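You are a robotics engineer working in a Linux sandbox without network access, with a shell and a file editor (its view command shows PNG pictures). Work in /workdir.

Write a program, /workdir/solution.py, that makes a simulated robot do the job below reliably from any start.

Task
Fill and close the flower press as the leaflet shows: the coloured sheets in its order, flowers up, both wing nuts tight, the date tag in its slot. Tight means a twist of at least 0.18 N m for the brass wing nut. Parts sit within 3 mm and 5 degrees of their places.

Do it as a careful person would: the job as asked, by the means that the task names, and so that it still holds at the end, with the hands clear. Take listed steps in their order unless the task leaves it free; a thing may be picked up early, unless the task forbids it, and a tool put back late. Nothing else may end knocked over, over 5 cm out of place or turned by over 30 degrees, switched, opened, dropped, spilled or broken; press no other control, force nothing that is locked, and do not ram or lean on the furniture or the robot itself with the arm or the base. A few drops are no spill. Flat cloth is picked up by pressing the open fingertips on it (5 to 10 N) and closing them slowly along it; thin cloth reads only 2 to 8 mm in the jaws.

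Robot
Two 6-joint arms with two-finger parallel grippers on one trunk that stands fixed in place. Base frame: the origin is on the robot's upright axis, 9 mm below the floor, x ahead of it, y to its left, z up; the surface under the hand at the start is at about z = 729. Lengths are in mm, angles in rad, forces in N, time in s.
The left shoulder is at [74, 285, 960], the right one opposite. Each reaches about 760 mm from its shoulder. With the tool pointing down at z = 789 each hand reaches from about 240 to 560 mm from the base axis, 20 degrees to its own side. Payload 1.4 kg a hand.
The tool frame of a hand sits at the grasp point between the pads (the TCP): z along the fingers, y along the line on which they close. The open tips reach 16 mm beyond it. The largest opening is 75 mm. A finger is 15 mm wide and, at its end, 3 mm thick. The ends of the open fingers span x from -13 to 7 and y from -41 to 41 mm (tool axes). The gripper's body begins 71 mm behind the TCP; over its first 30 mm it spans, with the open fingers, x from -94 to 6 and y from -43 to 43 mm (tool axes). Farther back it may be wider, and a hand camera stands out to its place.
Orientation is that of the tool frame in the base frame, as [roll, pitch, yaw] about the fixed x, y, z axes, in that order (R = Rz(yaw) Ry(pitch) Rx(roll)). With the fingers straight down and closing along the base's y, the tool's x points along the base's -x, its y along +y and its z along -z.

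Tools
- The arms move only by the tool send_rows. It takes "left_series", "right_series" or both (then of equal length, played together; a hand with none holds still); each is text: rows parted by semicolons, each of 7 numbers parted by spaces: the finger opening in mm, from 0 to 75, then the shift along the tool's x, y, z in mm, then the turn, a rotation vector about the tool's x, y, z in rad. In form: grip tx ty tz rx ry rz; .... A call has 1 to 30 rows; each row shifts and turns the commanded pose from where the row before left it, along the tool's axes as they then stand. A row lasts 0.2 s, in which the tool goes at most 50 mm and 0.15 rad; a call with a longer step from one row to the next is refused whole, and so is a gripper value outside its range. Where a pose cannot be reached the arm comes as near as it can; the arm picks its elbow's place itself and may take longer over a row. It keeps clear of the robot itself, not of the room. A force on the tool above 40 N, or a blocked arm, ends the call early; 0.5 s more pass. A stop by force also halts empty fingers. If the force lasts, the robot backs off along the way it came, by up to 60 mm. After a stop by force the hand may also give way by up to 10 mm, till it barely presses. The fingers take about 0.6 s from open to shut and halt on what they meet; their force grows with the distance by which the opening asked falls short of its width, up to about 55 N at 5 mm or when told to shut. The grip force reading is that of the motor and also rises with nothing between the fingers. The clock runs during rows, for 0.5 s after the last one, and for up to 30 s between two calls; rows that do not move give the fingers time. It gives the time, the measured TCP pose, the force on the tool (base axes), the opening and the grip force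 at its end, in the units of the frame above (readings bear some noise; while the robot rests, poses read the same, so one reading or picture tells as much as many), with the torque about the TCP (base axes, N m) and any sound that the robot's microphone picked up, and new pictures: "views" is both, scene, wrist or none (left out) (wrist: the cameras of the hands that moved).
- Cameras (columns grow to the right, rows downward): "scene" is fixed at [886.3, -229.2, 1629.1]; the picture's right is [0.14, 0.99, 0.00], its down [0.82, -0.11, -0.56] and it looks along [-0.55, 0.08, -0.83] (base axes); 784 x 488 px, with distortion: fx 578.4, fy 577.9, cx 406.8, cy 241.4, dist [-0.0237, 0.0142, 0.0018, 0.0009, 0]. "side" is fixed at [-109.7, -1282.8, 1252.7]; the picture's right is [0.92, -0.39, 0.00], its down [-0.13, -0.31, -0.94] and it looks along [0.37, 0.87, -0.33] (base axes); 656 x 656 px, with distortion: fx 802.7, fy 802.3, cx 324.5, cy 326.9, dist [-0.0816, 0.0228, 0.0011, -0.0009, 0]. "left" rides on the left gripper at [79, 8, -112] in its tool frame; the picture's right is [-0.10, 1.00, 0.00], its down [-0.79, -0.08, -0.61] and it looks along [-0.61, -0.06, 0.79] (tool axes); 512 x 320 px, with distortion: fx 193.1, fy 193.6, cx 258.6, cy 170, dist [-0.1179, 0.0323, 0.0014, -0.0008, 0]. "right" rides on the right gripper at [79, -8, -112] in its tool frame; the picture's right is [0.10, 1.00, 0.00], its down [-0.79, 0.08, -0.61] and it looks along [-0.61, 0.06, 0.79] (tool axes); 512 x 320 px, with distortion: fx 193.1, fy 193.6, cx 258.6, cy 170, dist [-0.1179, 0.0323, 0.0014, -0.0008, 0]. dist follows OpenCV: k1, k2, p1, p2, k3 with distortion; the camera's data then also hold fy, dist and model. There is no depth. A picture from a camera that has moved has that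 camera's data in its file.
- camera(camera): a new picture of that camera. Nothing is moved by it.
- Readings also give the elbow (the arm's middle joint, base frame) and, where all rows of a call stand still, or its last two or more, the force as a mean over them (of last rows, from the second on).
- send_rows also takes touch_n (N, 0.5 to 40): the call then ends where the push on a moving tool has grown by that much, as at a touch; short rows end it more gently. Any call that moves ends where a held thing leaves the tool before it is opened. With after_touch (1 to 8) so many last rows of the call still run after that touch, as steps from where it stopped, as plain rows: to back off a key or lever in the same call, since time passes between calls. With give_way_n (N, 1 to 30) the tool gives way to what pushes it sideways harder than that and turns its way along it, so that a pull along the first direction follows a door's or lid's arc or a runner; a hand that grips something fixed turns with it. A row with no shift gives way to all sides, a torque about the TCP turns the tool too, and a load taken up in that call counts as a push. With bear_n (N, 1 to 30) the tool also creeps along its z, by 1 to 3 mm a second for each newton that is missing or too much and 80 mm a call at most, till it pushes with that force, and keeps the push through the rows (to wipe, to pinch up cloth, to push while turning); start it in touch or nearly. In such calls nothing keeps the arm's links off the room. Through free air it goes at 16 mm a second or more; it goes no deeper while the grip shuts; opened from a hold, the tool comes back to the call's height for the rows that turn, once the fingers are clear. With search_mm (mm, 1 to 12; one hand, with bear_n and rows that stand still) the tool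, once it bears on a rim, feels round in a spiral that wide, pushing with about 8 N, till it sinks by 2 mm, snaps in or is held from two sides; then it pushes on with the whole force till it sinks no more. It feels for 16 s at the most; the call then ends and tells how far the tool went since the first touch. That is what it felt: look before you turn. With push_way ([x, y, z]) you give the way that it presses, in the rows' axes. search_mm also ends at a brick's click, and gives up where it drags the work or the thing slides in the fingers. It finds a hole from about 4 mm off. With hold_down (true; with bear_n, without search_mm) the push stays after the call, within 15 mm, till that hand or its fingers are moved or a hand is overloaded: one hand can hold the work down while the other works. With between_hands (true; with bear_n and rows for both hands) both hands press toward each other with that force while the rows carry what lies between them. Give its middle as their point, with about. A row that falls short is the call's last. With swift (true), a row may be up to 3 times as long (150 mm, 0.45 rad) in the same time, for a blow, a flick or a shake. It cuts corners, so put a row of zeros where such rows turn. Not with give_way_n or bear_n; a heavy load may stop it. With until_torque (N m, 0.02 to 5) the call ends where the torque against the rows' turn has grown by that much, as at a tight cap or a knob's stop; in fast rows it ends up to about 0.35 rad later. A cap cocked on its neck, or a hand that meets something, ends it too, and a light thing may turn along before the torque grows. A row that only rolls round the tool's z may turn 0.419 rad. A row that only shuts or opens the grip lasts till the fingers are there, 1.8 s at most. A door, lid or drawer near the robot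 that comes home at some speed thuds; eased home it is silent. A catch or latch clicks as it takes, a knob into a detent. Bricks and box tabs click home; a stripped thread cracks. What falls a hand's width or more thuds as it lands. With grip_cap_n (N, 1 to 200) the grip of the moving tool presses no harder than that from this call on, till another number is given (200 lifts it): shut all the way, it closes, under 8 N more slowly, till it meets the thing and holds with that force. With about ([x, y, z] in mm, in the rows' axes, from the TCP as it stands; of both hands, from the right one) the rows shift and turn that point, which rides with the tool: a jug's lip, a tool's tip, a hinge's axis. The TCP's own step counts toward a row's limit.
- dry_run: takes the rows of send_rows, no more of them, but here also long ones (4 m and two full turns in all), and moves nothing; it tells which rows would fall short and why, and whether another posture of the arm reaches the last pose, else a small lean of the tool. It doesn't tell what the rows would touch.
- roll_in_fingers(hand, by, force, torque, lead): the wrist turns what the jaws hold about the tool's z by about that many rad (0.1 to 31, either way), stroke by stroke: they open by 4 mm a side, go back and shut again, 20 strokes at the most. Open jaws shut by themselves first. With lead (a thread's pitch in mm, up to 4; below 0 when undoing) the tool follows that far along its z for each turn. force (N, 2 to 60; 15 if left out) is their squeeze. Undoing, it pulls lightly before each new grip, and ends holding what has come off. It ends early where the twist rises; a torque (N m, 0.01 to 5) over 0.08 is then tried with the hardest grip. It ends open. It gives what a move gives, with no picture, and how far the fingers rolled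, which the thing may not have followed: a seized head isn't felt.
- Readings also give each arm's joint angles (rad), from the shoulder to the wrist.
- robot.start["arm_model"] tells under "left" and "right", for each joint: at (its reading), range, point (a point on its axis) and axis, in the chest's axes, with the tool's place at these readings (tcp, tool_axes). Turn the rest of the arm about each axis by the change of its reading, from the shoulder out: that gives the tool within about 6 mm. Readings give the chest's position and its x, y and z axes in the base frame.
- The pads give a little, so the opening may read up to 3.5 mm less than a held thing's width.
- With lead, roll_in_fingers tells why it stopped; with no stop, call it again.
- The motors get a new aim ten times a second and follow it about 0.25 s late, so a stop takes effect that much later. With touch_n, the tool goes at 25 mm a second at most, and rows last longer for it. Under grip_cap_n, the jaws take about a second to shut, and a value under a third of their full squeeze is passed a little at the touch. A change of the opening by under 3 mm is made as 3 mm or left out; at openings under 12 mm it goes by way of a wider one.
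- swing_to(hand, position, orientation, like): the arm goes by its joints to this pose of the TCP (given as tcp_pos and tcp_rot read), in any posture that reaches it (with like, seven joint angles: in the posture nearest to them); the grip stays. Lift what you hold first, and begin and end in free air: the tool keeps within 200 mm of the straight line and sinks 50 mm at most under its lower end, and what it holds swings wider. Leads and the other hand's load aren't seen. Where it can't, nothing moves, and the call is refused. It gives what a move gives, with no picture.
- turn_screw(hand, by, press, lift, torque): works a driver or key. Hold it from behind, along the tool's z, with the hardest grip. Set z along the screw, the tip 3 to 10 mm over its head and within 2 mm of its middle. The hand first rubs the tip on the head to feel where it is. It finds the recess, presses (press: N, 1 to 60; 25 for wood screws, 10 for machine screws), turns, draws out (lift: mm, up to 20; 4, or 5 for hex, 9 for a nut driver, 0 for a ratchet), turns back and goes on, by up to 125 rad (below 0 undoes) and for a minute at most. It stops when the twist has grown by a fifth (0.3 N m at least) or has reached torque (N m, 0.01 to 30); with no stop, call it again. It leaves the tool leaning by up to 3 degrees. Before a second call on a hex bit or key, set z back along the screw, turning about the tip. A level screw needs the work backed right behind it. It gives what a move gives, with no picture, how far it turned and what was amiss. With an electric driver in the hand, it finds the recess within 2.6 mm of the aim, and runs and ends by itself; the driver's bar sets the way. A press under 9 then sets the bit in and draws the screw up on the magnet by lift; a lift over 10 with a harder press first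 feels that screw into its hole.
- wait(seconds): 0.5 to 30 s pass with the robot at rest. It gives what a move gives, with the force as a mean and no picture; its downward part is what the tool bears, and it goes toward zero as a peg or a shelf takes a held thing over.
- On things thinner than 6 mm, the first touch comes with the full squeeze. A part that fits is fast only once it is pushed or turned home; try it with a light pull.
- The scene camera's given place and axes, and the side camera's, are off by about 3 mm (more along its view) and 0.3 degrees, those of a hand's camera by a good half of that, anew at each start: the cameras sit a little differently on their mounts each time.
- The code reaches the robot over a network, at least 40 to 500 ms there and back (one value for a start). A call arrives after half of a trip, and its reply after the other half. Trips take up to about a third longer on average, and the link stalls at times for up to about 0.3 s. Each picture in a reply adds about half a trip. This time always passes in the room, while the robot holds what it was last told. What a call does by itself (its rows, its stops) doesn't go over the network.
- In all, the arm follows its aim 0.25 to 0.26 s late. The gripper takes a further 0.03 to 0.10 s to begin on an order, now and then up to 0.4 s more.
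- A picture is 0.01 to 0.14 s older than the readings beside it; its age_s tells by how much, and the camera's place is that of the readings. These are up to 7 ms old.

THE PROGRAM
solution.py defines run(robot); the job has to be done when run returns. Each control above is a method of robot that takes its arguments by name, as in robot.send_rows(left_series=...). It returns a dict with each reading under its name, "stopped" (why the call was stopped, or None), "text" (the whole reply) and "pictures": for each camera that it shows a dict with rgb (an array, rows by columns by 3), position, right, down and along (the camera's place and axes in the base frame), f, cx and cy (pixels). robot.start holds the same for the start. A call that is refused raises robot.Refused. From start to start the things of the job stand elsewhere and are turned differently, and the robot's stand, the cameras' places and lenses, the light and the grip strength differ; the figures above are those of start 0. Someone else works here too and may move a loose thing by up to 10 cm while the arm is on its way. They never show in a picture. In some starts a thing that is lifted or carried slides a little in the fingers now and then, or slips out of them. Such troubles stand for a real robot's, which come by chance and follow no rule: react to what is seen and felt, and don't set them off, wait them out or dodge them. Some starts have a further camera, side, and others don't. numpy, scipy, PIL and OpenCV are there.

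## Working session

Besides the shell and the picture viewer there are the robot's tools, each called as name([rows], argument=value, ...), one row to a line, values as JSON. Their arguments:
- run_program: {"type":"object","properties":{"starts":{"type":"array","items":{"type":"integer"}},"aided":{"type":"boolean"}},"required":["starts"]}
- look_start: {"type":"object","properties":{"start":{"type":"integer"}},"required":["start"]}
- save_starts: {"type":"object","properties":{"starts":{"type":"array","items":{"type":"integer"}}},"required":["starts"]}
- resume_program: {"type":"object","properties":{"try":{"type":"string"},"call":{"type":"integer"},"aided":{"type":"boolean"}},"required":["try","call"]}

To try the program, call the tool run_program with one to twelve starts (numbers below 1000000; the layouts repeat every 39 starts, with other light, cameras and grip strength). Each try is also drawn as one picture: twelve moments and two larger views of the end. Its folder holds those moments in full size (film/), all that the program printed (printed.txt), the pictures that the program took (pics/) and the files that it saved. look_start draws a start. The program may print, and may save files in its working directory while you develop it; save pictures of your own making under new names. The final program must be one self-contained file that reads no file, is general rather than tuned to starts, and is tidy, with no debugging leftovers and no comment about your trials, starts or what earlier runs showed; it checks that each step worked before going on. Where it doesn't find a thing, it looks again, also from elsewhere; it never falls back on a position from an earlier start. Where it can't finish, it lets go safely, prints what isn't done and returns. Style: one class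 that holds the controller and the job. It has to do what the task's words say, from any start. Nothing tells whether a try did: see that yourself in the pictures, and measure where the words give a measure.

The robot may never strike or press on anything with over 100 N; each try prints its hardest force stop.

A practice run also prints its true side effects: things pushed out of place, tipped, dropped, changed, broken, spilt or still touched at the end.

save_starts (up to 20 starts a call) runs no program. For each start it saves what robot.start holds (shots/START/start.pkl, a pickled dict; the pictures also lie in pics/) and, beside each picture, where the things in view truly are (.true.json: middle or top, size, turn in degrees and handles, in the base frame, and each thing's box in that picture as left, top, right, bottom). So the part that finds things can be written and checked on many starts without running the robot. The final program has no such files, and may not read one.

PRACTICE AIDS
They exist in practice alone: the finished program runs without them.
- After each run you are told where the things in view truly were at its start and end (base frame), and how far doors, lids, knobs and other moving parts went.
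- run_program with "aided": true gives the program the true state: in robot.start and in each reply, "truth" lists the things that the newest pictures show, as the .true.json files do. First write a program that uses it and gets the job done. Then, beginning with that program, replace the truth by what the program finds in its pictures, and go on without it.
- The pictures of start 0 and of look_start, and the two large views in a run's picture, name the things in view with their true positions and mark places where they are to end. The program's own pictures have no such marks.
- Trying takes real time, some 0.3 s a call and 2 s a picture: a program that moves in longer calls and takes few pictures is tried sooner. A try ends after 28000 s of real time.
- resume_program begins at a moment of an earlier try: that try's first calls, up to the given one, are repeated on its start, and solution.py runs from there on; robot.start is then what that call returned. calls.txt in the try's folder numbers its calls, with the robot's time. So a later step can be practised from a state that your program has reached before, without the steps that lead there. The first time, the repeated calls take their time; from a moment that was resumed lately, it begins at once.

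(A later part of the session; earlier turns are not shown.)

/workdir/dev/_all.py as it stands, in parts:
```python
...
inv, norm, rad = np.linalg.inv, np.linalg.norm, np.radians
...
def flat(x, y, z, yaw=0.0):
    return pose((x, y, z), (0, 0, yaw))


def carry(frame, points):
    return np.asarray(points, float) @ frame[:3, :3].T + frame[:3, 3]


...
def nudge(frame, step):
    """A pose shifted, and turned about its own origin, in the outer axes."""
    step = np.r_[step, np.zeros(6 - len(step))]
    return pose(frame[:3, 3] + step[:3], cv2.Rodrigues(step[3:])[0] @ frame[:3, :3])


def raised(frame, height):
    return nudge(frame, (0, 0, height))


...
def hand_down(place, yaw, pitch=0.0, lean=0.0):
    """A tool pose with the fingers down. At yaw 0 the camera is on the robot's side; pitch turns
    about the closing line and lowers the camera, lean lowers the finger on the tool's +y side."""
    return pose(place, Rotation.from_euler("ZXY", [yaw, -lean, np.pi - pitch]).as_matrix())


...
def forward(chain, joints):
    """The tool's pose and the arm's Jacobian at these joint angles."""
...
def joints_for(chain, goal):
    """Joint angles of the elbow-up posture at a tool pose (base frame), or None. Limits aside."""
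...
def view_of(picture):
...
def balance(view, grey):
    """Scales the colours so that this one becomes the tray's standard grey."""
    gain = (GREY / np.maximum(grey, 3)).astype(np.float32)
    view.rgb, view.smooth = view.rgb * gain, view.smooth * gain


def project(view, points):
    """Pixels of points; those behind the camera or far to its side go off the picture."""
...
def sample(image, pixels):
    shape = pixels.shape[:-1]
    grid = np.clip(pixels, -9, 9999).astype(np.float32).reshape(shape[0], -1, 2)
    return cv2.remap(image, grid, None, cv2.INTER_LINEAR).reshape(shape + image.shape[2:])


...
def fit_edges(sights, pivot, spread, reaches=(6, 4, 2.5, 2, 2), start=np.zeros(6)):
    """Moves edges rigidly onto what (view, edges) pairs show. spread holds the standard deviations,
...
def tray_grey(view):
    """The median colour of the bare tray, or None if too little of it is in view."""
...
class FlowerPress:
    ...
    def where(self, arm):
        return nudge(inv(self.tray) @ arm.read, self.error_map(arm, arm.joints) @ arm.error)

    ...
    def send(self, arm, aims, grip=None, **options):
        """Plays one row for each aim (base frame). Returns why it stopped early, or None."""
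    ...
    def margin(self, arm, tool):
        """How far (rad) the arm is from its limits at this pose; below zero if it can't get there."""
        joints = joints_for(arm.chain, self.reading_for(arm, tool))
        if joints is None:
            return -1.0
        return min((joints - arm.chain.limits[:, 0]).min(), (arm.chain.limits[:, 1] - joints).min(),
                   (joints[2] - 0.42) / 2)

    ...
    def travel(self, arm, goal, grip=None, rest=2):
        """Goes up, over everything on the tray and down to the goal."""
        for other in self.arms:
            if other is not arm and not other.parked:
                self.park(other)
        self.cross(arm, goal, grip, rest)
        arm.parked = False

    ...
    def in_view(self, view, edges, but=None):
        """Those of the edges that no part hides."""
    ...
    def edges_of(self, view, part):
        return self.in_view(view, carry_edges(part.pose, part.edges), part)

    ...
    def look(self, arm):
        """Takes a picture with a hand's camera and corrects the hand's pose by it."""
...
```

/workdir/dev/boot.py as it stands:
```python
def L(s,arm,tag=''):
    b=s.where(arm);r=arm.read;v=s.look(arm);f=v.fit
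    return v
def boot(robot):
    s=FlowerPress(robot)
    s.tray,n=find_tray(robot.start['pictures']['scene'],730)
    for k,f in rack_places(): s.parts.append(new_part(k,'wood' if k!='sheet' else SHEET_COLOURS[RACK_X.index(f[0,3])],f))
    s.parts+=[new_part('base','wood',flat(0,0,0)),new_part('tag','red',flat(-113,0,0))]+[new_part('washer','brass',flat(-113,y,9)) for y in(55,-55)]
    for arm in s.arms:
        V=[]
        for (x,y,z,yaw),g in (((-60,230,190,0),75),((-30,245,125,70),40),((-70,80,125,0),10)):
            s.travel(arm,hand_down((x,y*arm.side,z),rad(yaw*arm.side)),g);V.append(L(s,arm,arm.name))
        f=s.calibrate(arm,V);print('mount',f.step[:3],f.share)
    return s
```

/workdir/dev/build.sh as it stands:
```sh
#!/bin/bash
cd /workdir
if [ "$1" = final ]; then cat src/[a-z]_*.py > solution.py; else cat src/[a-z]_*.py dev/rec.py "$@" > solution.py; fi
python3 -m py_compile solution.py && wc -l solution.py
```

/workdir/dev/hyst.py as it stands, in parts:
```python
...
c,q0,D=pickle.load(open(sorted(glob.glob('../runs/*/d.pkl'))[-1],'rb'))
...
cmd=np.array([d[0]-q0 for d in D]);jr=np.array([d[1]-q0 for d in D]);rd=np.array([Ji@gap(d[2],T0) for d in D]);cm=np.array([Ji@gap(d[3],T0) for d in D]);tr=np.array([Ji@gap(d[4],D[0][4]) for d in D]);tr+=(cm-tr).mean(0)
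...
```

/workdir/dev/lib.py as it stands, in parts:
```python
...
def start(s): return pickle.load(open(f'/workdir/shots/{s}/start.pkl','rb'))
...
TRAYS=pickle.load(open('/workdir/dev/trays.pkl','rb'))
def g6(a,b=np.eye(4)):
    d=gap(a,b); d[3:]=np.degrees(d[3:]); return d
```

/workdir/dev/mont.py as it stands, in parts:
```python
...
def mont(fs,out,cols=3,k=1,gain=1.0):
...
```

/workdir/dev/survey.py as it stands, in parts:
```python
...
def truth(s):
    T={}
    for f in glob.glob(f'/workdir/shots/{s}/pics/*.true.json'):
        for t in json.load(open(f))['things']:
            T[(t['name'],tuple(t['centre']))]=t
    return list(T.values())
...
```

```bash
cd /workdir && cat dev/exp3.py dev/exp4.py dev/hyst.py dev/lib.py dev/mont.py dev/survey.py; ls; ls tries* runs* 2>/dev/null | head -30
```

```text
def L(s,arm,tag=''):
    b=s.where(arm);r=arm.read;v=s.look(arm);f=v.fit
    print(f'{s.robot.n} look {tag} {f.found:.0f} {f.share:.2f} innov',-f.step[:3],-np.degrees(f.step[3:]),'sd',np.sqrt(np.diag(f.covariance))[:3],'creep %.1f'%norm(gap(arm.read,r)[:3]));return v
def boot(robot):
    s=FlowerPress(robot)
    s.tray,n=find_tray(robot.start['pictures']['scene'],730)
    for k,f in rack_places(): s.parts.append(new_part(k,'wood' if k!='sheet' else SHEET_COLOURS[RACK_X.index(f[0,3])],f))
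    s.parts+=[new_part('base','wood',flat(0,0,0)),new_part('tag','red',flat(-113,0,0))]+[new_part('washer','brass',flat(-113,y,9)) for y in(55,-55)]
    for arm in s.arms:
        V=[]
        for (x,y,z,yaw),g in (((-60,230,190,0),75),((-30,245,125,70),40),((-70,80,125,0),10)):
            s.travel(arm,hand_down((x,y*arm.side,z),rad(yaw*arm.side)),g);V.append(L(s,arm,arm.name))
        f=s.calibrate(arm,V);print('mount',f.step[:3],f.share)
    return s
def experiment(robot):
    s=boot(robot);arm=s.arms[1]
    T=hand_down((0,-100,110),rad(-80));s.travel(arm,T,70);L(s,arm)
    rng=np.random.default_rng(0)
    for k in range(10):
        T=nudge(T,np.r_[rng.normal(size=3)*2,rng.normal(size=3)*.008] if k%3 else (0,0,-10));o=[]
        for i in range(3): s.ease(arm,T);o.append(g6(s.where(arm),T).round(1))
        print(*o);L(s,arm)
    print(arm.friction*1000)
    z=BASE_TOP
    for part in [p for p in s.parts if p.colour in('green','yellow')]:
        G=hand_down((0,0,10),rad(-90))
        s.travel(arm,raised(part.pose@G,30),68);v=L(s,arm,'pre')
        f=s.fit_part(part,[v],(5,5,.1,1e-3,1e-3,.05));print('part',f.step[:3],f.share)
        s.ease(arm,raised(part.pose@G,12),50);L(s,arm);s.settle(arm,part.pose@G,.8);L(s,arm)
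        s.set_grip(arm,0,5,rest=5);print(arm.opening,s.reply['right_grasp_force']);s.set_grip(arm,0,5,rest=3);print(arm.opening,s.reply['right_grasp_force'])
        arm.held=part;part.state='held';arm.hold=inv(s.where(arm))@part.pose
        def H():
            v=L(s,arm);f=s.fit_part(part,[v],(3,3,3,.03,.03,.03));part.pose=f.motion@part.pose;arm.hold=inv(v.tool)@part.pose;print('   held',f.step[:3],np.degrees(f.step[3:]),round(f.share,2),'at',g6(part.pose))
        H();s.move(arm,raised(s.where(arm),30),speed=50);H()
        s.travel(arm,flat(0,0,STUD_TOP+18)@inv(arm.hold));H()
        for h in (10,4,3,3,-3,-10,-25,-45):
            s.ease(arm,flat(0,0,STUD_TOP+h)@inv(arm.hold));H();print('   F',arm.force)
        s.set_grip(arm,68);arm.held=None;part.state='placed';part.pose=flat(0,0,z);z+=2.4
        s.move(arm,raised(s.where(arm),40),rest=2);v=L(s,arm);f=s.fit_part(part,[v],(3,3,3,.03,.03,.03));print('placed',f.step[:3],np.degrees(f.step[3:]),f.share)
    print(arm.error[:6],arm.error[6:12],arm.error[12:])
def experiment(robot):
    s=boot(robot);arm=s.arms[1]
    T=hand_down((0,-200,70),rad(-30));s.travel(arm,T,70,rest=6);L(s,arm)
    q0=joints_for(arm.chain,arm.aim);D=[];A0=arm.aim
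    seq=list(range(1,13))+list(range(11,-13,-1))+list(range(-11,13))
    seq=[k*.0015 for k in seq]+[0,0,0,.018,.018,-.018,-.018,-.018]
    for d in seq:
        q=q0+d*np.array([1,1,-1,1,1,1]);s.send(arm,[forward(arm.chain,q)[0]]*2);r=arm.read;j=arm.joints
        v=s.look(arm);f=fit_edges([(v,np.vstack([s.in_view(v,s.fixed)]+[s.edges_of(v,p) for p in s.parts]))],v.tool[:3,3],[9,9,9,.1,.1,.1])
        D.append((q,j,r,arm.read,s.tray@inv(f.motion)@v.tool,arm.force,arm.torque))
    pickle.dump((arm.chain,q0,D),open('d.pkl','wb'))
from lib import *
c,q0,D=pickle.load(open(sorted(glob.glob('../runs/*/d.pkl'))[-1],'rb'))
T0,J=forward(c,q0);Ji=inv(J)
cmd=np.array([d[0]-q0 for d in D]);jr=np.array([d[1]-q0 for d in D]);rd=np.array([Ji@gap(d[2],T0) for d in D]);cm=np.array([Ji@gap(d[3],T0) for d in D]);tr=np.array([Ji@gap(d[4],D[0][4]) for d in D]);tr+=(cm-tr).mean(0)
im=np.full((800,1200,3),255,np.uint8)
for j in range(6):
    o=np.array([200+400*(j%3),200+400*(j//3)]);P=lambda a,b:(o+np.c_[a,-b]*1e4).astype(np.int32)
    cv2.polylines(im,[P(np.array([-.019,.019]),np.array([-.019,.019]))],False,(200,200,200))
    for y,col in((rd,(255,0,0)),(cm,(0,160,0)),(tr,(0,0,255))):
        p=P(cmd[:60,j],y[:60,j]);cv2.polylines(im,[p],False,col,1,cv2.LINE_AA)
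        for u in p: cv2.circle(im,tuple(u.tolist()),2,col,-1)
cv2.imwrite('../v/m.png',im)
print((np.c_[cmd[58:,0],rd[58:],cm[58:]]*1000).round(1))
import glob,pickle,json,sys,os
_src=''.join(open(f).read() for f in sorted(glob.glob('/workdir/src/[a-y]_*.py')));open('/workdir/dev/_all.py','w').write(_src)
exec(compile(_src,'/workdir/dev/_all.py','exec'))
np.set_printoptions(precision=2,suppress=True,linewidth=200)
def tcp(r,h): return pose(r[h+'_tcp_pos'],Rotation.from_euler('xyz',r[h+'_tcp_rot']).as_matrix())
def start(s): return pickle.load(open(f'/workdir/shots/{s}/start.pkl','rb'))
def chains(st): return {h:arm_chain(st['arm_model'][h],pose(st['chest position'],np.transpose(st['chest axes']))) for h in HANDS}
TRAYS=pickle.load(open('/workdir/dev/trays.pkl','rb'))
def g6(a,b=np.eye(4)):
    d=gap(a,b); d[3:]=np.degrees(d[3:]); return d
import sys,cv2,glob,numpy as np
def mont(fs,out,cols=3,k=1,gain=1.0):
    ims=[]
    for f in fs:
        i=cv2.imread(f) if isinstance(f,str) else f
        i=cv2.resize(i,None,fx=k,fy=k,interpolation=cv2.INTER_CUBIC if k>=1 else cv2.INTER_AREA)
        i=np.clip(i*gain,0,255).astype(np.uint8)
        if isinstance(f,str): cv2.putText(i,f.split('/')[-1][:-4],(4,14),0,.5,(0,255,255),1)
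        ims.append(i)
    H=max(i.shape[0] for i in ims);W=max(i.shape[1] for i in ims)
    ims=[np.pad(i,((0,H-i.shape[0]),(0,W-i.shape[1]),(0,0))) for i in ims]
    cols=min(cols,len(ims))
    while len(ims)%cols: ims.append(ims[0]*0)
    cv2.imwrite(out,np.vstack([np.hstack(ims[i:i+cols]) for i in range(0,len(ims),cols)]))
if __name__=='__main__':
    mont(sys.argv[4:],'/workdir/v/m.png',int(sys.argv[1]),float(sys.argv[2]),float(sys.argv[3]))
import json,glob,pickle,numpy as np
def truth(s):
    T={}
    for f in glob.glob(f'/workdir/shots/{s}/pics/*.true.json'):
        for t in json.load(open(f))['things']:
            T[(t['name'],tuple(t['centre']))]=t
    return list(T.values())
if __name__=='__main__':
  for s in range(40):
    T=truth(s); st=pickle.load(open(f'shots/{s}/start.pkl','rb'))
    b=[t for t in T if t['name']=='flower press base'][0]
    c=np.array(b['centre']); a=np.radians(b['yaw']+90)
    R=np.array([[np.cos(a),np.sin(a)],[-np.sin(a),np.cos(a)]])
    print(s,'base',c,b['yaw'],b['foot_top_z'],'n',len(T),'scene',st['pictures']['scene']['position'],st['pictures']['scene']['f'],st['pictures']['scene']['rgb'].shape,'side' in st['pictures'] and st['pictures']['side']['position'])
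    o=[]
    for t in sorted(T,key=lambda t:t['name']):
        p=R@(np.array(t['centre'])-c)[:2]
        o.append(f"{t['name'].replace('brass ','').replace('flower press ','')[:4]}({p[0]:.0f},{p[1]:.0f},{t['foot_top_z'][0]-b['foot_top_z'][0]:.0f};{t['yaw']-b['yaw']:.0f}{'' if not t['tilt'] else ' T%d'%t['tilt']})")
    print('   ',' '.join(o))
__pycache__
dev
pics
runs
shots
solution.py
src
start0
v
runs:
002_start1
004_start0
005_start12
006_start35
006_start7
007_start7
```

View /workdir/start0/pics/000_scene.png

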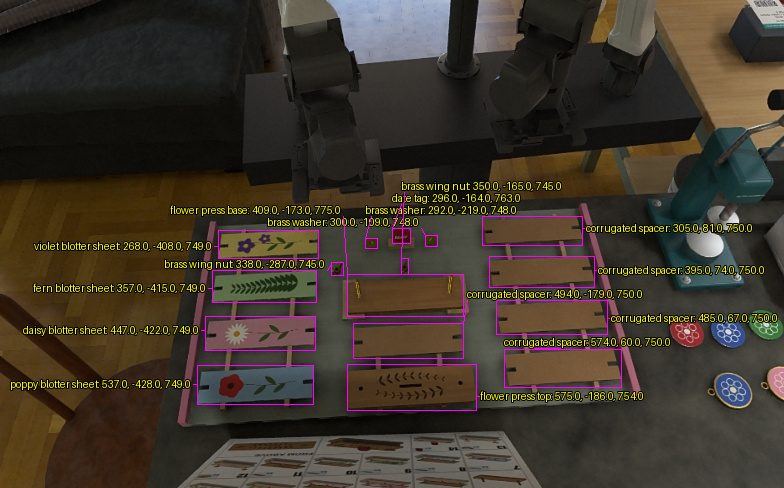

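```bash
cd /workdir/dev && cat > t_leaf.py <<'E'
from lib import *
from mont import mont
ims=[]
for s in range(0,39):
    st=start(s);T=TRAYS[s]
    v=view_of(st['pictures']['scene']);v.pose=inv(T)@v.pose
    g=tray_grey(v);balance(v,g)
    u,w=np.meshgrid(np.arange(260,-260,-2.),np.arange(260,-20,-2.))
    a=rad(50)
    P=np.stack([235+w*np.cos(a),u,-9+w*np.sin(a)],-1)
    im=np.clip(sample(v.rgb,project(v,P))*1.4,0,255).astype(np.uint8)[...,::-1].copy()
    cv2.putText(im,str(s),(4,14),0,.5,(0,255,255),1);ims.append(im)
mont(ims,'../v/m.png',6)
E
python3 t_leaf.py; ls ../runs/002_start1 ../runs/002_start1/pics ../v ../pics | head -60
```

```text
../pics:

../runs/002_start1:
pics

../runs/002_start1/pics:
000_left.json
000_left.png
000_right.json
000_right.png
000_scene.json
000_scene.png
000_side.json
000_side.png

../v:
m.png
```

View /workdir/v/m.png

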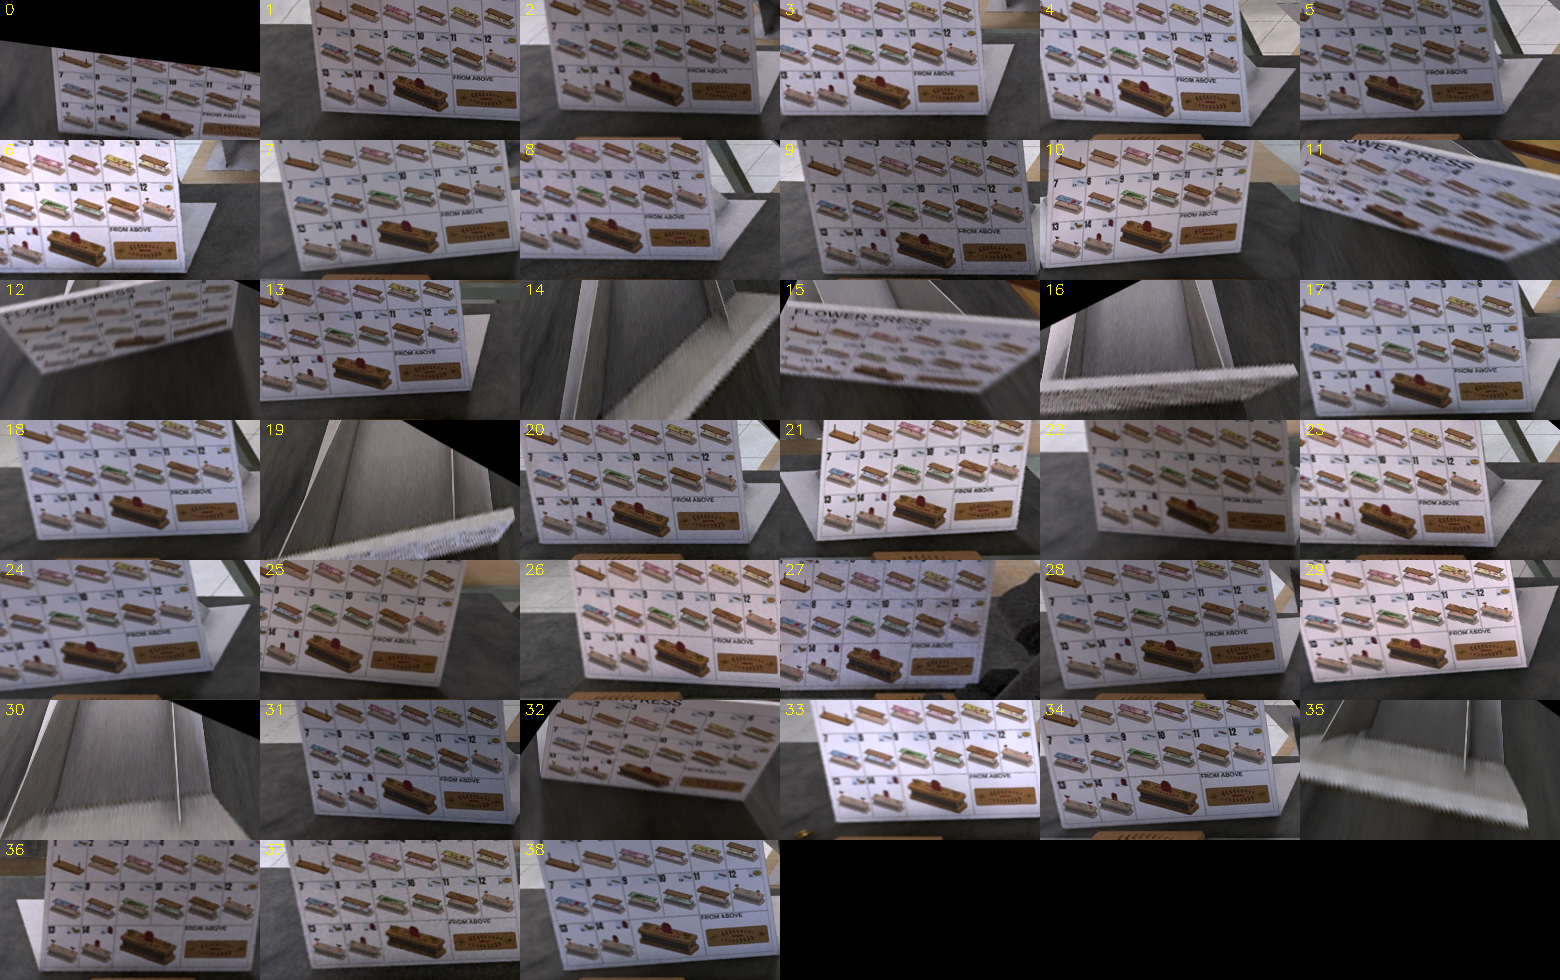

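```bash
cd /workdir/dev && cat >> hyst.py <<'E'
print('---')
for i in range(0,60): print('%5.1f'%(cmd[i,0]*1000),' '.join('%5.1f'%x for x in cm[i]*1000),'|',' '.join('%5.1f'%x for x in np.r_[D[i][5]]))
E
python3 hyst.py
```

```text
[[ 16.5  16.8  11.6 -12.7  11.6  12.7  10.4  17.9  14.1 -18.3  17.2  12.9  12.2]
 [ 18.   17.8  13.5 -13.9  12.5  11.8  11.5  19.2  15.7 -19.   18.   13.1  13.2]
 [  0.    4.7   0.8   4.    6.    6.8  10.6   5.    3.9  -2.4  12.    6.4  10.9]
 [  0.    4.4   2.4   1.5   8.7   5.9  10.2   4.9   3.9  -2.4  12.    6.2  10.8]
 [  0.    4.4   2.4   1.5   8.7   5.9  10.2   4.9   3.9  -2.4  12.    6.2  10.8]
 [ 18.   15.8  11.8 -12.3   8.6   8.3  10.6  16.6  13.4 -16.4  13.4   8.8  12.3]
 [ 18.   15.8  11.8 -12.3   8.6   8.3  10.6  16.3  13.3 -16.3  13.3   8.8  12.1]
 [-18.  -16.3 -16.6  18.8  -9.5  -7.8  -7.8 -15.7 -16.1  16.2  -7.4  -7.7  -6.8]
 [-18.  -16.3 -17.5  20.4 -13.   -8.5  -7.8 -15.6 -16.2  16.   -8.   -8.   -7.1]
 [-18.  -16.3 -17.5  20.4 -13.   -8.5  -7.8 -15.6 -16.2  16.   -8.   -8.   -7.1]]
---
  1.5   4.4   6.7 -22.0  20.3   8.5  -7.4 |  -0.1  -0.5   1.1
  3.0   5.6   6.8 -19.0  18.3   8.6  -6.6 |   0.1  -0.4   1.7
  4.5   5.6   6.8 -19.0  18.2   8.6  -6.6 |   0.6   0.6   0.9
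  6.0   8.7   6.7 -14.8  16.1   9.6  -3.7 |  -4.9   0.3   1.1
  7.5   8.9   6.5 -14.6  15.9   9.6  -3.1 |  -1.0  -0.2   1.0
  9.0  11.4   6.4 -12.8  15.2   9.5  -0.5 |   1.2  -0.6   0.6
 10.5  11.3   6.4 -12.8  15.3   9.5  -0.4 |   1.1   0.1   1.8
 12.0  11.7   6.7 -12.6  15.3   9.7   0.6 |  -1.2  -0.1   1.5
 13.5  17.4  11.0 -17.4  15.8  11.3   6.5 |  -5.3  -1.1   0.8
 15.0  17.4  11.0 -17.4  15.8  11.3   6.5 |  -3.6  -0.6   1.1
 16.5  17.3  18.0 -30.1  24.0  10.7   7.3 |  -3.3  -0.3   0.3
 18.0  17.5  17.6 -29.4  23.6  10.7   7.6 |   1.1  -0.4   0.3
 16.5  16.9  18.2 -29.7  24.1  10.8   7.5 |  -4.5   0.1   1.1
 15.0  14.3  18.1 -30.1  24.6  10.9   6.9 |  -1.9  -1.2   0.1
 13.5  14.3  18.1 -30.1  24.6  10.9   6.9 |  -1.8   0.4   0.9
 12.0  11.4  15.8 -15.9  20.6  10.2   6.7 |   3.7   0.1   0.6
 10.5  11.8  16.3 -16.6  21.0  10.2   6.8 |   1.2  -1.1  -1.5
  9.0  11.5  17.3 -22.5  22.5  10.3   6.3 |  -2.1   0.3  -0.1
  7.5  10.3  17.1 -22.8  22.7  10.3   6.2 |  -2.2   1.2  -0.8
  6.0  10.3  17.1 -22.8  22.7  10.3   6.2 |  -1.4  -0.3  -0.9
  4.5   8.0  14.9 -19.2  20.8   9.3   5.7 |   5.1   0.2  -1.3
  3.0   8.0  14.9 -19.2  20.8   9.3   5.7 |   4.5  -0.4  -1.0
  1.5   8.0  14.9 -19.2  20.8   9.3   5.7 |   4.8   0.3  -1.5
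  0.0   2.5   9.9 -10.9  14.1   3.9   5.6 |   4.8  -0.2  -1.1
 -1.5   1.9   9.8 -11.3  14.2   3.8   5.5 |   5.4  -0.6  -1.9
 -3.0   1.3   9.8 -11.2  14.2   3.7   5.5 |   3.5   0.2  -2.4
 -4.5  -1.4   7.9  -9.2  13.9   3.5   4.7 |   2.4  -0.1  -0.9
 -6.0  -4.3   5.0  -5.6  10.0  -1.9   1.9 |   4.5   0.2  -2.2
 -7.5  -6.6   5.8  -8.4  10.0  -2.3  -0.3 |  -1.0   1.0  -2.0
 -9.0  -7.3   5.2  -9.0  10.7  -2.3  -1.0 |   1.0   0.7  -2.6
-10.5 -11.2   1.4  -3.8   6.5  -7.1  -4.4 |   5.4   0.2  -1.2
-12.0 -13.3  -2.4   3.2   3.5  -7.0  -6.3 |   5.4   0.2  -1.9
-13.5 -12.9  -2.0   2.5   3.8  -7.1  -6.4 |   2.1   0.2  -1.6
-15.0 -12.9  -2.0  -1.7   4.3  -7.1  -6.1 |  -0.5   0.6  -1.7
-16.5 -16.8  -9.4   8.5  -1.9 -12.0  -9.7 |   4.6  -0.8  -1.4
-18.0 -16.8  -9.4   8.5  -2.0 -12.2  -9.9 |   5.0   0.8  -0.4
-16.5 -16.4  -8.9   8.6  -3.4 -12.2  -9.9 |   1.1  -0.1  -0.9
-15.0 -16.4  -8.8   8.8  -3.7 -12.2  -9.9 |   0.9   0.1  -0.2
-13.5 -15.0  -9.1   9.7  -5.5 -12.2  -9.4 |   4.1   0.0  -0.6
-12.0 -10.9  -8.1   7.7  -4.1 -10.5  -9.4 |   0.0   0.0  -0.5
-10.5 -10.9  -8.1   7.7  -4.1 -10.5  -9.4 |  -0.3   0.5  -1.2
 -9.0 -11.5  -7.0   3.7  -4.2 -10.5  -8.9 |  -2.7  -0.1   0.2
 -7.5 -11.5  -7.0   3.7  -4.2 -10.5  -8.9 |  -2.3   0.1   1.2
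 -6.0  -9.7  -7.5   5.3  -5.1 -10.9  -8.7 |  -2.3   0.4  -0.2
 -4.5  -4.9  -5.6   0.8  -5.0  -8.3  -8.8 |  -2.3   0.3   0.2
 -3.0  -2.3  -5.4   2.1  -4.9  -8.2  -8.3 |   1.0  -0.4   1.0
 -1.5  -1.0  -5.4   2.5  -5.3  -8.2  -8.2 |   0.0   0.3   0.6
  0.0  -0.1  -1.9  -5.1   0.5  -8.6  -6.9 |  -5.2   0.6   0.9
  1.5   1.7   1.6  -7.0   0.6  -8.3  -5.4 |  -4.9  -0.5   1.4
  3.0   6.9   5.2 -14.1   9.2  -2.1   0.3 |  -4.0  -0.6   1.1
  4.5   6.9   5.0 -13.6   9.2  -2.0   0.5 |  -4.9   0.4   0.5
  6.0   6.8   7.2 -13.7   8.5  -2.3   0.5 |  -5.0   0.0   1.2
  7.5   6.8   7.7 -13.6   8.1  -2.3   0.6 |  -3.2  -0.7   2.2
  9.0   8.8   6.7  -9.6   7.7  -1.8   1.9 |  -2.4   0.7  -0.3
 10.5  12.9   7.5 -10.7   8.3   7.0   6.9 |  -2.0  -0.7   1.2
 12.0  12.9   7.5 -10.7   8.3   7.1   7.0 |  -2.1  -1.4   1.5
 13.5  12.9   7.5 -10.7   8.3   7.1   7.0 |  -2.4  -0.7   1.4
 15.0  15.7   7.3  -9.1   7.7   7.7   9.3 |   0.4   0.1   1.0
 16.5  17.9  14.1 -18.3  17.2  12.9  12.2 |  -4.5   0.5   0.7
 18.0  19.2  15.7 -19.0  18.0  13.1  13.2 |  -3.9   0.1   0.0
```

```bash
cd /workdir/dev && cat > t1.py <<'E'
from lib import *
c,q0,D=pickle.load(open(sorted(glob.glob('../runs/007*/d.pkl'))[-1],'rb'))
T0,J=forward(c,q0);print(q0,T0[:3,3])
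for i in range(0,40): print(' '.join('%5.1f'%x for x in g6(forward(c,D[i][0])[0],T0)),'|',' '.join('%5.1f'%x for x in g6(D[i][3],forward(c,D[i][0])[0])))
log=pickle.load(open(glob.glob('../runs/007*/log.pkl')[0],'rb'))
print(log[30][1],log[30][2]['text'] if 'text' in log[30][2] else '');print(log[31][1],log[31][2]['text'])
E
python3 t1.py; sed -n 28,34p ../runs/007*/calls.txt | cut -c1-200
```

```text
[-0.06  0.76  1.57  0.81  1.5   0.5 ] [ 446.17 -291.49  789.59]
 -0.1   0.4  -0.3  -0.1   0.1  -0.0 |   1.8  -0.5   2.3  -0.4   0.2   0.7
 -0.1   0.8  -0.5  -0.2   0.2  -0.0 |   1.2  -0.4   1.9  -0.3   0.2   0.7
 -0.2   1.2  -0.8  -0.2   0.3  -0.0 |   1.3  -0.8   2.2  -0.2   0.1   0.7
 -0.3   1.6  -1.0  -0.3   0.4  -0.0 |   0.4   0.1   1.6  -0.2   0.1   0.7
 -0.3   2.0  -1.3  -0.4   0.5  -0.0 |   0.5  -0.3   1.8  -0.1  -0.0   0.7
 -0.4   2.4  -1.6  -0.5   0.6  -0.0 |   0.1   0.5   1.8  -0.0  -0.0   0.7
 -0.5   2.7  -1.8  -0.6   0.7  -0.0 |   0.1   0.1   2.1   0.1  -0.1   0.7
 -0.5   3.1  -2.1  -0.6   0.8  -0.0 |   0.1  -0.2   2.2   0.1  -0.2   0.6
 -0.6   3.5  -2.4  -0.7   0.9  -0.0 |   1.1   1.5   1.8   0.1  -0.3   0.6
 -0.7   3.9  -2.6  -0.8   1.0  -0.0 |   1.2   1.1   2.0   0.2  -0.3   0.6
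 -0.7   4.3  -2.9  -0.9   1.1  -0.0 |   2.8   0.8   2.4   0.3  -0.3   0.6
 -0.8   4.7  -3.1  -1.0   1.1   0.0 |   2.7   0.5   2.7   0.4  -0.4   0.6
 -0.7   4.3  -2.9  -0.9   1.1  -0.0 |   2.6   0.6   2.2   0.3  -0.3   0.5
 -0.7   3.9  -2.6  -0.8   1.0  -0.0 |   2.5  -0.0   2.1   0.2  -0.2   0.4
 -0.6   3.5  -2.4  -0.7   0.9  -0.0 |   2.5   0.3   1.8   0.2  -0.1   0.4
 -0.5   3.1  -2.1  -0.6   0.8  -0.0 |  -1.4  -0.0  -0.3   0.1   0.5   0.3
 -0.5   2.7  -1.8  -0.6   0.7  -0.0 |  -1.3   0.5  -0.6   0.1   0.6   0.3
 -0.4   2.4  -1.6  -0.5   0.6  -0.0 |   0.2   0.7  -0.1  -0.0   0.5   0.3
 -0.3   2.0  -1.3  -0.4   0.5  -0.0 |   0.2   0.6  -0.3  -0.1   0.6   0.2
 -0.3   1.6  -1.0  -0.3   0.4  -0.0 |   0.2   1.0  -0.5  -0.2   0.6   0.2
 -0.2   1.2  -0.8  -0.2   0.3  -0.0 |  -0.4   0.6  -0.7  -0.2   0.7   0.1
 -0.1   0.8  -0.5  -0.2   0.2  -0.0 |  -0.5   1.0  -0.9  -0.3   0.8   0.1
 -0.1   0.4  -0.3  -0.1   0.1  -0.0 |  -0.5   1.4  -1.2  -0.4   0.9   0.1
  0.0   0.0   0.0  -0.0  -0.0   0.0 |  -1.0   0.6  -1.2  -0.2   0.8  -0.2
  0.1  -0.4   0.3   0.1  -0.1   0.0 |  -0.9   0.8  -1.4  -0.2   0.9  -0.2
  0.1  -0.8   0.5   0.2  -0.2   0.0 |  -1.0   0.9  -1.6  -0.3   1.0  -0.2
  0.2  -1.2   0.8   0.2  -0.3   0.0 |  -1.4   0.3  -1.6  -0.4   1.0  -0.4
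  0.2  -1.6   1.1   0.3  -0.4   0.0 |  -1.4   0.4  -1.4  -0.2   0.9  -0.4
  0.3  -2.0   1.3   0.4  -0.5   0.0 |  -0.6  -0.2  -1.4  -0.2   0.9  -0.4
  0.4  -2.4   1.6   0.5  -0.6   0.0 |  -0.5  -0.1  -1.4  -0.3   1.0  -0.4
  0.4  -2.8   1.8   0.5  -0.7   0.0 |  -0.8  -0.5  -1.2  -0.1   0.9  -0.4
  0.5  -3.2   2.1   0.6  -0.8   0.0 |  -2.0  -1.0  -1.5  -0.2   1.0  -0.4
  0.5  -3.5   2.4   0.7  -0.9   0.0 |  -2.0  -0.4  -1.7  -0.3   1.1  -0.4
  0.6  -3.9   2.6   0.8  -1.0   0.0 |  -0.6  -0.1  -1.2  -0.4   1.0  -0.4
  0.6  -4.3   2.9   0.9  -1.1   0.0 |  -1.6  -0.5  -0.7  -0.2   0.8  -0.4
  0.7  -4.7   3.2   0.9  -1.2   0.0 |  -1.7  -0.0  -1.0  -0.2   0.9  -0.4
  0.6  -4.3   2.9   0.9  -1.1   0.0 |  -1.4  -0.3  -1.0  -0.2   0.8  -0.4
  0.6  -3.9   2.6   0.8  -1.0   0.0 |  -1.4  -0.7  -0.8  -0.1   0.7  -0.4
  0.5  -3.5   2.4   0.7  -0.9   0.0 |  -1.1  -0.6  -0.7  -0.0   0.5  -0.3
  0.5  -3.2   2.1   0.6  -0.8   0.0 |  -0.9   0.4  -0.4  -0.0   0.5  -0.1
{'camera': 'right'} taken
{'right_series': '70.00000 0.25887 0.28021 0.28348 0.00209 0.00064 0.00009; 70.00000 0.00000 0.00000 0.00000 0.00000 0.00000 -0.00000'} t: 37.1
left_tcp_pos: [269.3, 195.9, 918.8]
left_tcp_rot: [-3.131, -0.012, 3.131]
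left_contact_force: [3.0, -0.7, 0.1]
left_torque: [0.07, 0.01, -0.01]
left_opening: 10.0
left_grasp_force: 0.0
left_joint angles: [0.382, 0.047, 0.0, 2.026, 1.077, 1.557, 0.372]
left_elbow: [90.0, 288.0, 1224.0]
right_tcp_pos: [445.4, -288.5, 789.3]
right_tcp_rot: [3.087, -0.026, 2.588]
right_contact_force: [-1.2, -0.1, 1.5]
right_torque: [0.01, 0.04, 0.06]
right_opening: 70.4
right_grasp_force: 0.1
right_joint angles: [-0.051, 0.761, 0.0, 1.559, 0.819, 1.511, 0.503]
right_elbow: [261.9, -310.0, 1151.1]
right joints allow a turn about the tool's z of: [1.571, -2.618]
chest position: [0.0, -0.1, 960.0]
chest axes: [[1.0, 0.0, 0.0], [0.0, 1.0, 0.0], [0.0, 0.0, 1.0]]
28 34.8 s camera
29 35.9 s send_rows
30 36.0 s camera
31 37.1 s send_rows
32 37.2 s camera
33 38.3 s send_rows
34 38.3 s camera
```

```bash
cd /workdir && python3 - <<'E'
import sys;sys.path.insert(0,'dev')
from survey import truth
for s in (8,9):
    for t in truth(s):
        if 'nut' in t['name'] or 'base' in t['name'] or 'tag' in t['name']: print(s,t)
E
cat >> dev/boot.py <<'E'
def true_nuts(s,truth):
    b=[t for t in truth if t['name']=='flower press base'][0]
    T=flat(*b['centre'][:2],b['foot_top_z'][0],rad(b['yaw']+90));s.true_tray=T
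    return [(carry(inv(T),t['centre']),t['yaw']-b['yaw'],t['tilt']) for t in truth if 'nut' in t['name']]
E
cat > dev/exp5.py <<'E'
def experiment(robot):
    s=boot(robot);V=[]
    for c,yaw,tilt in true_nuts(s,robot.start['truth']):
        arm=s.arms[0 if c[1]>60 else 1];print(c,yaw,tilt,arm.name)
        for a,p in ((-90,0),(-45,0),(0,-30),(45,0),(90,0),(90,25),(-90,25)):
            G=hand_down(c+(0,0,36),rad(a),rad(p))
            if s.margin(arm,G)<0.02: continue
            s.travel(arm,G,70,rest=4);s.look(arm);v=s.look(arm);V.append((c,yaw,tilt,v.rgb.astype(np.float16),v.pose,v.focal,v.centre,v.lens,v.fit.share,v.fit.found))
    pickle.dump(V,open('nuts.pkl','wb'))
    arm=s.arms[1]
    T=hand_down((0,-150,80),rad(-70));s.travel(arm,T,70,rest=6);L(s,arm)
    A0=arm.aim;q0=joints_for(arm.chain,A0);J=forward(arm.chain,q0)[1];rng=np.random.default_rng(0)
    up=inv(J)@np.r_[0,0,1,0,0,0];way=np.where(abs(up)>2e-4,np.sign(up),1);print(up*1000,J@way*.025)
    off=J@(way*[.012,.025,.025,.03,.025,.025]);D=[]
    kinds={'A':lambda A:[raised(A,z) for z in(8,15,15,10,5,0)],
      'B':lambda A:[nudge(A,off*k) for k in(1,1,.5,0)],
      'C':lambda A:[nudge(A,off*k) for k in(1,1,.8,.6,.4,.2,0)],
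      'D':lambda A:[nudge(A,off*k) for k in(.8,-.7,.6,-.5,.42,-.35,.3,-.25,.2,-.15,.1,0)],
      'E':lambda A:[nudge(A,off*k) for k in(1,1,0)]}
    for n,fn in kinds.items():
        R=[]
        for i in range(7):
            A=nudge(A0,np.r_[rng.normal(size=3)*1.2,rng.normal(size=3)*.005]);s.send(arm,fn(A)+[A]*2);r=arm.read
            v=s.look(arm);f=fit_edges([(v,np.vstack([s.in_view(v,s.fixed)]+[s.edges_of(v,p) for p in s.parts]))],v.tool[:3,3],[9,9,9,.1,.1,.1])
            R.append((g6(r,A),g6(arm.read,A),g6(s.tray@inv(f.motion)@v.tool,A)))
        R=np.array(R);D.append(R);print(n,'mean',R[:,1].mean(0),'sd',R[:,0].std(0),R[:,1].std(0),R[:,2].std(0))
    pickle.dump(D,open('d.pkl','wb'))
E
dev/build.sh dev/boot.py dev/exp5.py
```

```text
8 {'name': 'date tag', 'centre': [309.0, -58.0, 749.0], 'size': [34.0, 4.0, 50.0], 'yaw': -86.0, 'tilt': 0, 'foot_top_z': [724.0, 774.0], 'box': [141, 93, 167, 106]}
8 {'name': 'brass wing nut', 'centre': [455.0, 84.0, 732.0], 'size': [31.0, 13.0, 15.0], 'yaw': 2.0, 'tilt': 0, 'foot_top_z': [724.0, 739.0], 'box': [242, 148, 248, 161]}
8 {'name': 'brass wing nut', 'centre': [233.0, -135.0, 720.0], 'size': [31.0, 13.0, 15.0], 'yaw': 52.0, 'tilt': 119, 'foot_top_z': [711.0, 729.0], 'box': [98, 50, 117, 65]}
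8 {'name': 'flower press base', 'centre': [421.0, -51.0, 761.0], 'size': [200.0, 60.0, 74.0], 'yaw': -86.0, 'tilt': 0, 'foot_top_z': [724.0, 798.0], 'box': [136, 126, 229, 170]}
9 {'name': 'date tag', 'centre': [308.0, -10.0, 758.0], 'size': [34.0, 4.0, 50.0], 'yaw': -93.0, 'tilt': 0, 'foot_top_z': [733.0, 783.0], 'box': [157, 100, 184, 113]}
9 {'name': 'brass wing nut', 'centre': [236.0, 135.0, 730.0], 'size': [31.0, 13.0, 15.0], 'yaw': 83.0, 'tilt': 96, 'foot_top_z': [719.0, 740.0], 'box': [244, 36, 265, 48]}
9 {'name': 'brass wing nut', 'centre': [263.0, -101.0, 741.0], 'size': [31.0, 13.0, 15.0], 'yaw': 169.0, 'tilt': 0, 'foot_top_z': [733.0, 748.0], 'box': [108, 74, 123, 94]}
9 {'name': 'flower press base', 'centre': [421.0, -15.0, 770.0], 'size': [200.0, 60.0, 74.0], 'yaw': -93.0, 'tilt': 0, 'foot_top_z': [733.0, 807.0], 'box': [138, 141, 242, 182]}
805 solution.py
```

run_program(starts=[8,9], aided=true)

```text
start 8: the program ran to its end; ended at 178 s after 117 calls; force stops 0; side effects: none; picture: runs/008_start8/film.png
truly, at the start (base frame, mm): corrugated spacer middle [282.0, 185.0, 736.0], turned -86.0 degrees; daisy blotter sheet middle [495.0, -291.0, 735.0], turned -86.0 degrees; corrugated spacer middle [372.0, 191.0, 736.0], turned -86.0 degrees; violet blotter sheet middle [315.0, -304.0, 735.0], turned -86.0 degrees; corrugated spacer middle [462.0, 198.0, 736.0], turned -86.0 degrees; poppy blotter sheet middle [585.0, -285.0, 735.0], turned -86.0 degrees; corrugated spacer middle [551.0, 204.0, 736.0], turned -86.0 degrees; fern blotter sheet middle [405.0, -297.0, 735.0], turned -86.0 degrees; corrugated spacer middle [506.0, -45.0, 736.0], turned -86.0 degrees; flower press top middle [588.0, -39.0, 740.0],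 turned -86.0 degrees; brass washer middle [305.0, -4.0, 735.0], turned -86.0 degrees; brass washer middle [312.0, -113.0, 735.0], turned -86.0 degrees; date tag middle [309.0, -58.0, 749.0], turned -86.0 degrees; brass wing nut middle [455.0, 84.0, 732.0], turned 2.0 degrees; brass wing nut middle [233.0, -135.0, 720.0], turned 52.0 degrees; flower press base middle [421.0, -51.0, 761.0], turned -86.0 degrees
truly, at the end (base frame, mm): corrugated spacer middle [282.0, 185.0, 736.0], turned -86.0 degrees; daisy blotter sheet middle [495.0, -291.0, 735.0], turned -86.0 degrees; corrugated spacer middle [372.0, 191.0, 736.0], turned -86.0 degrees; violet blotter sheet middle [315.0, -304.0, 735.0], turned -86.0 degrees; corrugated spacer middle [462.0, 198.0, 736.0], turned -86.0 degrees; poppy blotter sheet middle [585.0, -285.0, 735.0], turned -86.0 degrees; corrugated spacer middle [551.0, 204.0, 736.0], turned -86.0 degrees; fern blotter sheet middle [405.0, -297.0, 735.0], turned -86.0 degrees; corrugated spacer middle [506.0, -45.0, 736.0], turned -86.0 degrees; flower press top middle [588.0, -39.0, 740.0], turned -86.0 degrees; brass washer middle [305.0, -4.0, 735.0], turned -86.0 degrees; brass washer middle [312.0, -113.0, 735.0], turned -86.0 degrees; date tag middle [309.0, -58.0, 749.0], turned -86.0 degrees; brass wing nut middle [455.0, 84.0, 732.0], turned 2.0 degrees; brass wing nut middle [233.0, -135.0, 720.0], turned 52.0 degrees; flower press base middle [421.0, -51.0, 761.0], turned -86.0 degrees
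truly, parts that move: badge press ram slides from 0 (shut) to 52 (open) mm: -0 at the start, -0 to -0 on the way, -0 at the end
mount [-0.64 -1.49  1.38] 0.8845677023676773
mount [ 0.17 -0.65 -1.43] 0.8408529028477222
[ 43.33 132.3    8.  ] 88.0 0 left
[-193.4   -70.68   -4.  ] 138.0 119 right
[ 0.  -2.  -1.3  3.3 -0.   0. ] [ 6.3   6.98 13.66 -0.02 -0.03 -0.  ]
A mean [-0.57 -0.76 57.19  0.28  0.18  0.11] sd [0.39 0.36 0.51 0.23 0.09 0.15] [0.35 0.32 0.52 0.26 0.1  0.16] [0.31 0.61 0.52 0.3  0.09 0.17]
B mean [-0.37 -2.64 55.29 -0.43  0.01 -0.35] sd [0.55 0.68 0.35 0.09 0.07 0.08] [0.57 0.7  0.43 0.08 0.07 0.08] [0.56 0.67 0.48 0.09 0.07 0.09]
C mean [-0.79 -2.67 56.37 -0.61 -0.02 -0.38] sd [0.53 0.4  0.61 0.14 0.09 0.1 ] [0.68 0.29 0.66 0.16 0.09 0.1 ] [0.6  0.32 0.64 0.16 0.09 0.1 ]
D mean [ 0.   -1.97 55.72 -0.18 -0.01 -0.13] sd [0.86 0.5  0.94 0.16 0.18 0.1 ] [0.79 0.49 0.9  0.16 0.16 0.11] [0.99 0.54 1.08 0.19 0.21 0.1 ]
E mean [-0.98 -1.91 56.61 -0.58  0.09 -0.41] sd [0.29 0.34 0.73 0.09 0.08 0.06] [0.38 0.26 0.79 0.11 0.08 0.07] [0.42 0.24 0.9  0.1  0.08 0.06]
calls 117 real 131 s, of it robot 127 s

start 9: the program ran to its end; ended at 175 s after 120 calls; force stops 0; side effects: none; picture: runs/008_start9/film.png
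truly, at the start (base frame, mm): corrugated spacer middle [310.0, 235.0, 745.0], turned -93.0 degrees; daisy blotter sheet middle [467.0, -263.0, 744.0], turned -93.0 degrees; corrugated spacer middle [399.0, 231.0, 745.0], turned -93.0 degrees; violet blotter sheet middle [287.0, -255.0, 744.0], turned -93.0 degrees; corrugated spacer middle [489.0, 227.0, 745.0], turned -93.0 degrees; poppy blotter sheet middle [557.0, -267.0, 744.0], turned -93.0 degrees; corrugated spacer middle [579.0, 223.0, 745.0], turned -93.0 degrees; fern blotter sheet middle [377.0, -259.0, 744.0], turned -93.0 degrees; corrugated spacer middle [506.0, -19.0, 745.0], turned -93.0 degrees; flower press top middle [588.0, -23.0, 749.0], turned -93.0 degrees; brass washer middle [311.0, 45.0, 744.0], turned -93.0 degrees; brass washer middle [306.0, -65.0, 744.0], turned -93.0 degrees; date tag middle [308.0, -10.0, 758.0], turned -93.0 degrees; brass wing nut middle [236.0, 135.0, 730.0], turned 83.0 degrees; brass wing nut middle [263.0, -101.0, 741.0], turned 169.0 degrees; flower press base middle [421.0, -15.0, 770.0], turned -93.0 degrees
truly, at the end (base frame, mm): corrugated spacer middle [310.0, 235.0, 745.0], turned -93.0 degrees; daisy blotter sheet middle [467.0, -263.0, 744.0], turned -93.0 degrees; corrugated spacer middle [399.0, 231.0, 745.0], turned -93.0 degrees; violet blotter sheet middle [287.0, -255.0, 744.0], turned -93.0 degrees; corrugated spacer middle [489.0, 227.0, 745.0], turned -93.0 degrees; poppy blotter sheet middle [557.0, -267.0, 744.0], turned -93.0 degrees; corrugated spacer middle [579.0, 223.0, 745.0], turned -93.0 degrees; fern blotter sheet middle [377.0, -259.0, 744.0], turned -93.0 degrees; corrugated spacer middle [506.0, -19.0, 745.0], turned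 -93.0 degrees; flower press top middle [588.0, -23.0, 749.0], turned -93.0 degrees; brass washer middle [311.0, 45.0, 744.0], turned -93.0 degrees; brass washer middle [306.0, -65.0, 744.0], turned -93.0 degrees; date tag middle [308.0, -10.0, 758.0], turned -93.0 degrees; brass wing nut middle [236.0, 135.0, 730.0], turned 83.0 degrees; brass wing nut middle [263.0, -101.0, 741.0], turned 169.0 degrees; flower press base middle [421.0, -15.0, 770.0], turned -93.0 degrees
truly, parts that move: badge press ram slides from 0 (shut) to 52 (open) mm: -0 at the start, -0 to -0 on the way, -0 at the end
mount [ 0.57 -1.41 -1.7 ] 0.960146663632686
mount [2.11 0.6  0.92] 0.9433551843654544
[-192.6   140.11   -3.  ] 176.0 96 left
[-153.28  -94.15    8.  ] 262.0 0 right
[ 0.   -1.91 -1.36  3.27  0.   -0.  ] [ 5.32  6.7  13.09 -0.02 -0.03  0.  ]
A mean [-0.97  0.47  1.22  0.36  0.1   0.08] sd [0.28 0.73 0.69 0.24 0.12 0.27] [0.3  0.77 0.75 0.22 0.14 0.27] [0.25 0.6  0.74 0.27 0.15 0.23]
B mean [-0.39 -1.03  0.78 -0.38 -0.15 -0.48] sd [0.49 0.23 0.5  0.09 0.13 0.1 ] [0.59 0.29 0.5  0.07 0.13 0.12] [0.46 0.27 0.55 0.08 0.13 0.1 ]
C mean [-0.49 -1.44  0.19 -0.49 -0.18 -0.47] sd [0.5  0.34 0.61 0.14 0.1  0.08] [0.51 0.45 0.57 0.17 0.1  0.09] [0.53 0.42 0.62 0.17 0.09 0.08]
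D mean [-0.49 -0.7  -2.1  -0.03 -0.13 -0.21] sd [0.67 0.34 0.39 0.13 0.13 0.12] [0.75 0.32 0.44 0.1  0.11 0.12] [0.74 0.26 0.51 0.13 0.14 0.11]
E mean [-0.93 -2.02 -0.11 -0.48 -0.18 -0.51] sd [0.36 0.52 0.4  0.04 0.13 0.15] [0.32 0.48 0.48 0.04 0.15 0.14] [0.42 0.47 0.53 0.05 0.16 0.15]
calls 120 real 131 s, of it robot 127 s
```

```bash
cd /workdir/dev && cat > notes.py <<'E'
from lib import *
import re
log=pickle.load(open(glob.glob('../runs/'+sys.argv[1]+'*/log.pkl')[0],'rb'))
for i,(n,kw,r) in enumerate(log):
    t=r if isinstance(r,str) else r.get('text','')
    for l in t.split('\n'):
        if not re.match(r'(t:|left_|right_|chest|taken|.* joints allow)',l): print(i,n,l[:300])
E
python3 notes.py 008_start8; python3 notes.py 008_start9;  python3 - <<'E'
import pickle
log=pickle.load(open('/workdir/runs/008_start8/log.pkl','rb'))
print({k for n,kw,r in log for k in r})
E
```

```text
30 send_rows right hand out of reach, approached as far as the arm can: row 15 (row 15: the arm would meet the robot's body; short by 8.0 mm and 0.0 rad)
39 send_rows right hand out of reach, approached as far as the arm can: row 14 (row 14: the arm would meet the robot's body; short by 4.0 mm and 0.0 rad)
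{'t', 'right_tcp_rot', 'taken', 'arm_model', 'right_tcp_pos', 'left_tcp_rot', 'left_torque', 'left_contact_force', "left joints allow a turn about the tool's z of", 'left_opening', 'truth', 'right_contact_force', "right joints allow a turn about the tool's z of", 'text', 'left_tcp_pos', 'right_opening', 'chest axes', 'right_torque', 'left_grasp_force', 'left_mean force', 'stopped', 'left_elbow', 'chest position', 'left_joint angles', 'right_mean force', 'pictures', 'right_elbow', 'right hand out of reach, approached as far as the arm can', 'right_joint angles', 'right_grasp_force'}
```

```bash
cd /workdir/dev && cat > t_nut.py <<'E'
from lib import *
from mont import mont
def load(f):
    V=[]
    for c,yaw,tilt,rgb,P,fo,ce,le,sh,n in pickle.load(open(f,'rb')):
        rgb=rgb.astype(np.float32)
        V.append(SimpleNamespace(c=c,yaw=yaw,tilt=tilt,rgb=rgb,smooth=cv2.GaussianBlur(rgb,(0,0),.7),free=np.ones(rgb.shape[:2],np.float32),pose=P,focal=fo,centre=ce,lens=le,share=sh,n=n))
    return V
V=load('../runs/008_start8/nuts.pkl')+load('../runs/008_start9/nuts.pkl')
if __name__=='__main__':
  ims=[]
  for v in V:
    p=project(v,v.c);print(round(v.share,2),int(v.n),end='; ')
    ims.append(np.clip(cv2.getRectSubPix(v.rgb,(56,56),tuple(p.round()+.5))*2,0,255).astype(np.uint8)[...,::-1])
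  mont(ims,'../v/m.png',7,4)
E
python3 t_nut.py
```

```text
0.97 293; 0.97 370; 0.96 341; 0.89 275; 0.95 126; 0.96 97; 0.94 126; 0.95 171; 0.86 175; 0.88 139; 0.94 145; 0.93 92; 0.84 126; 0.76 139; 0.86 157; 0.99 274; 0.97 191; 0.93 176; 0.81 177; 
```

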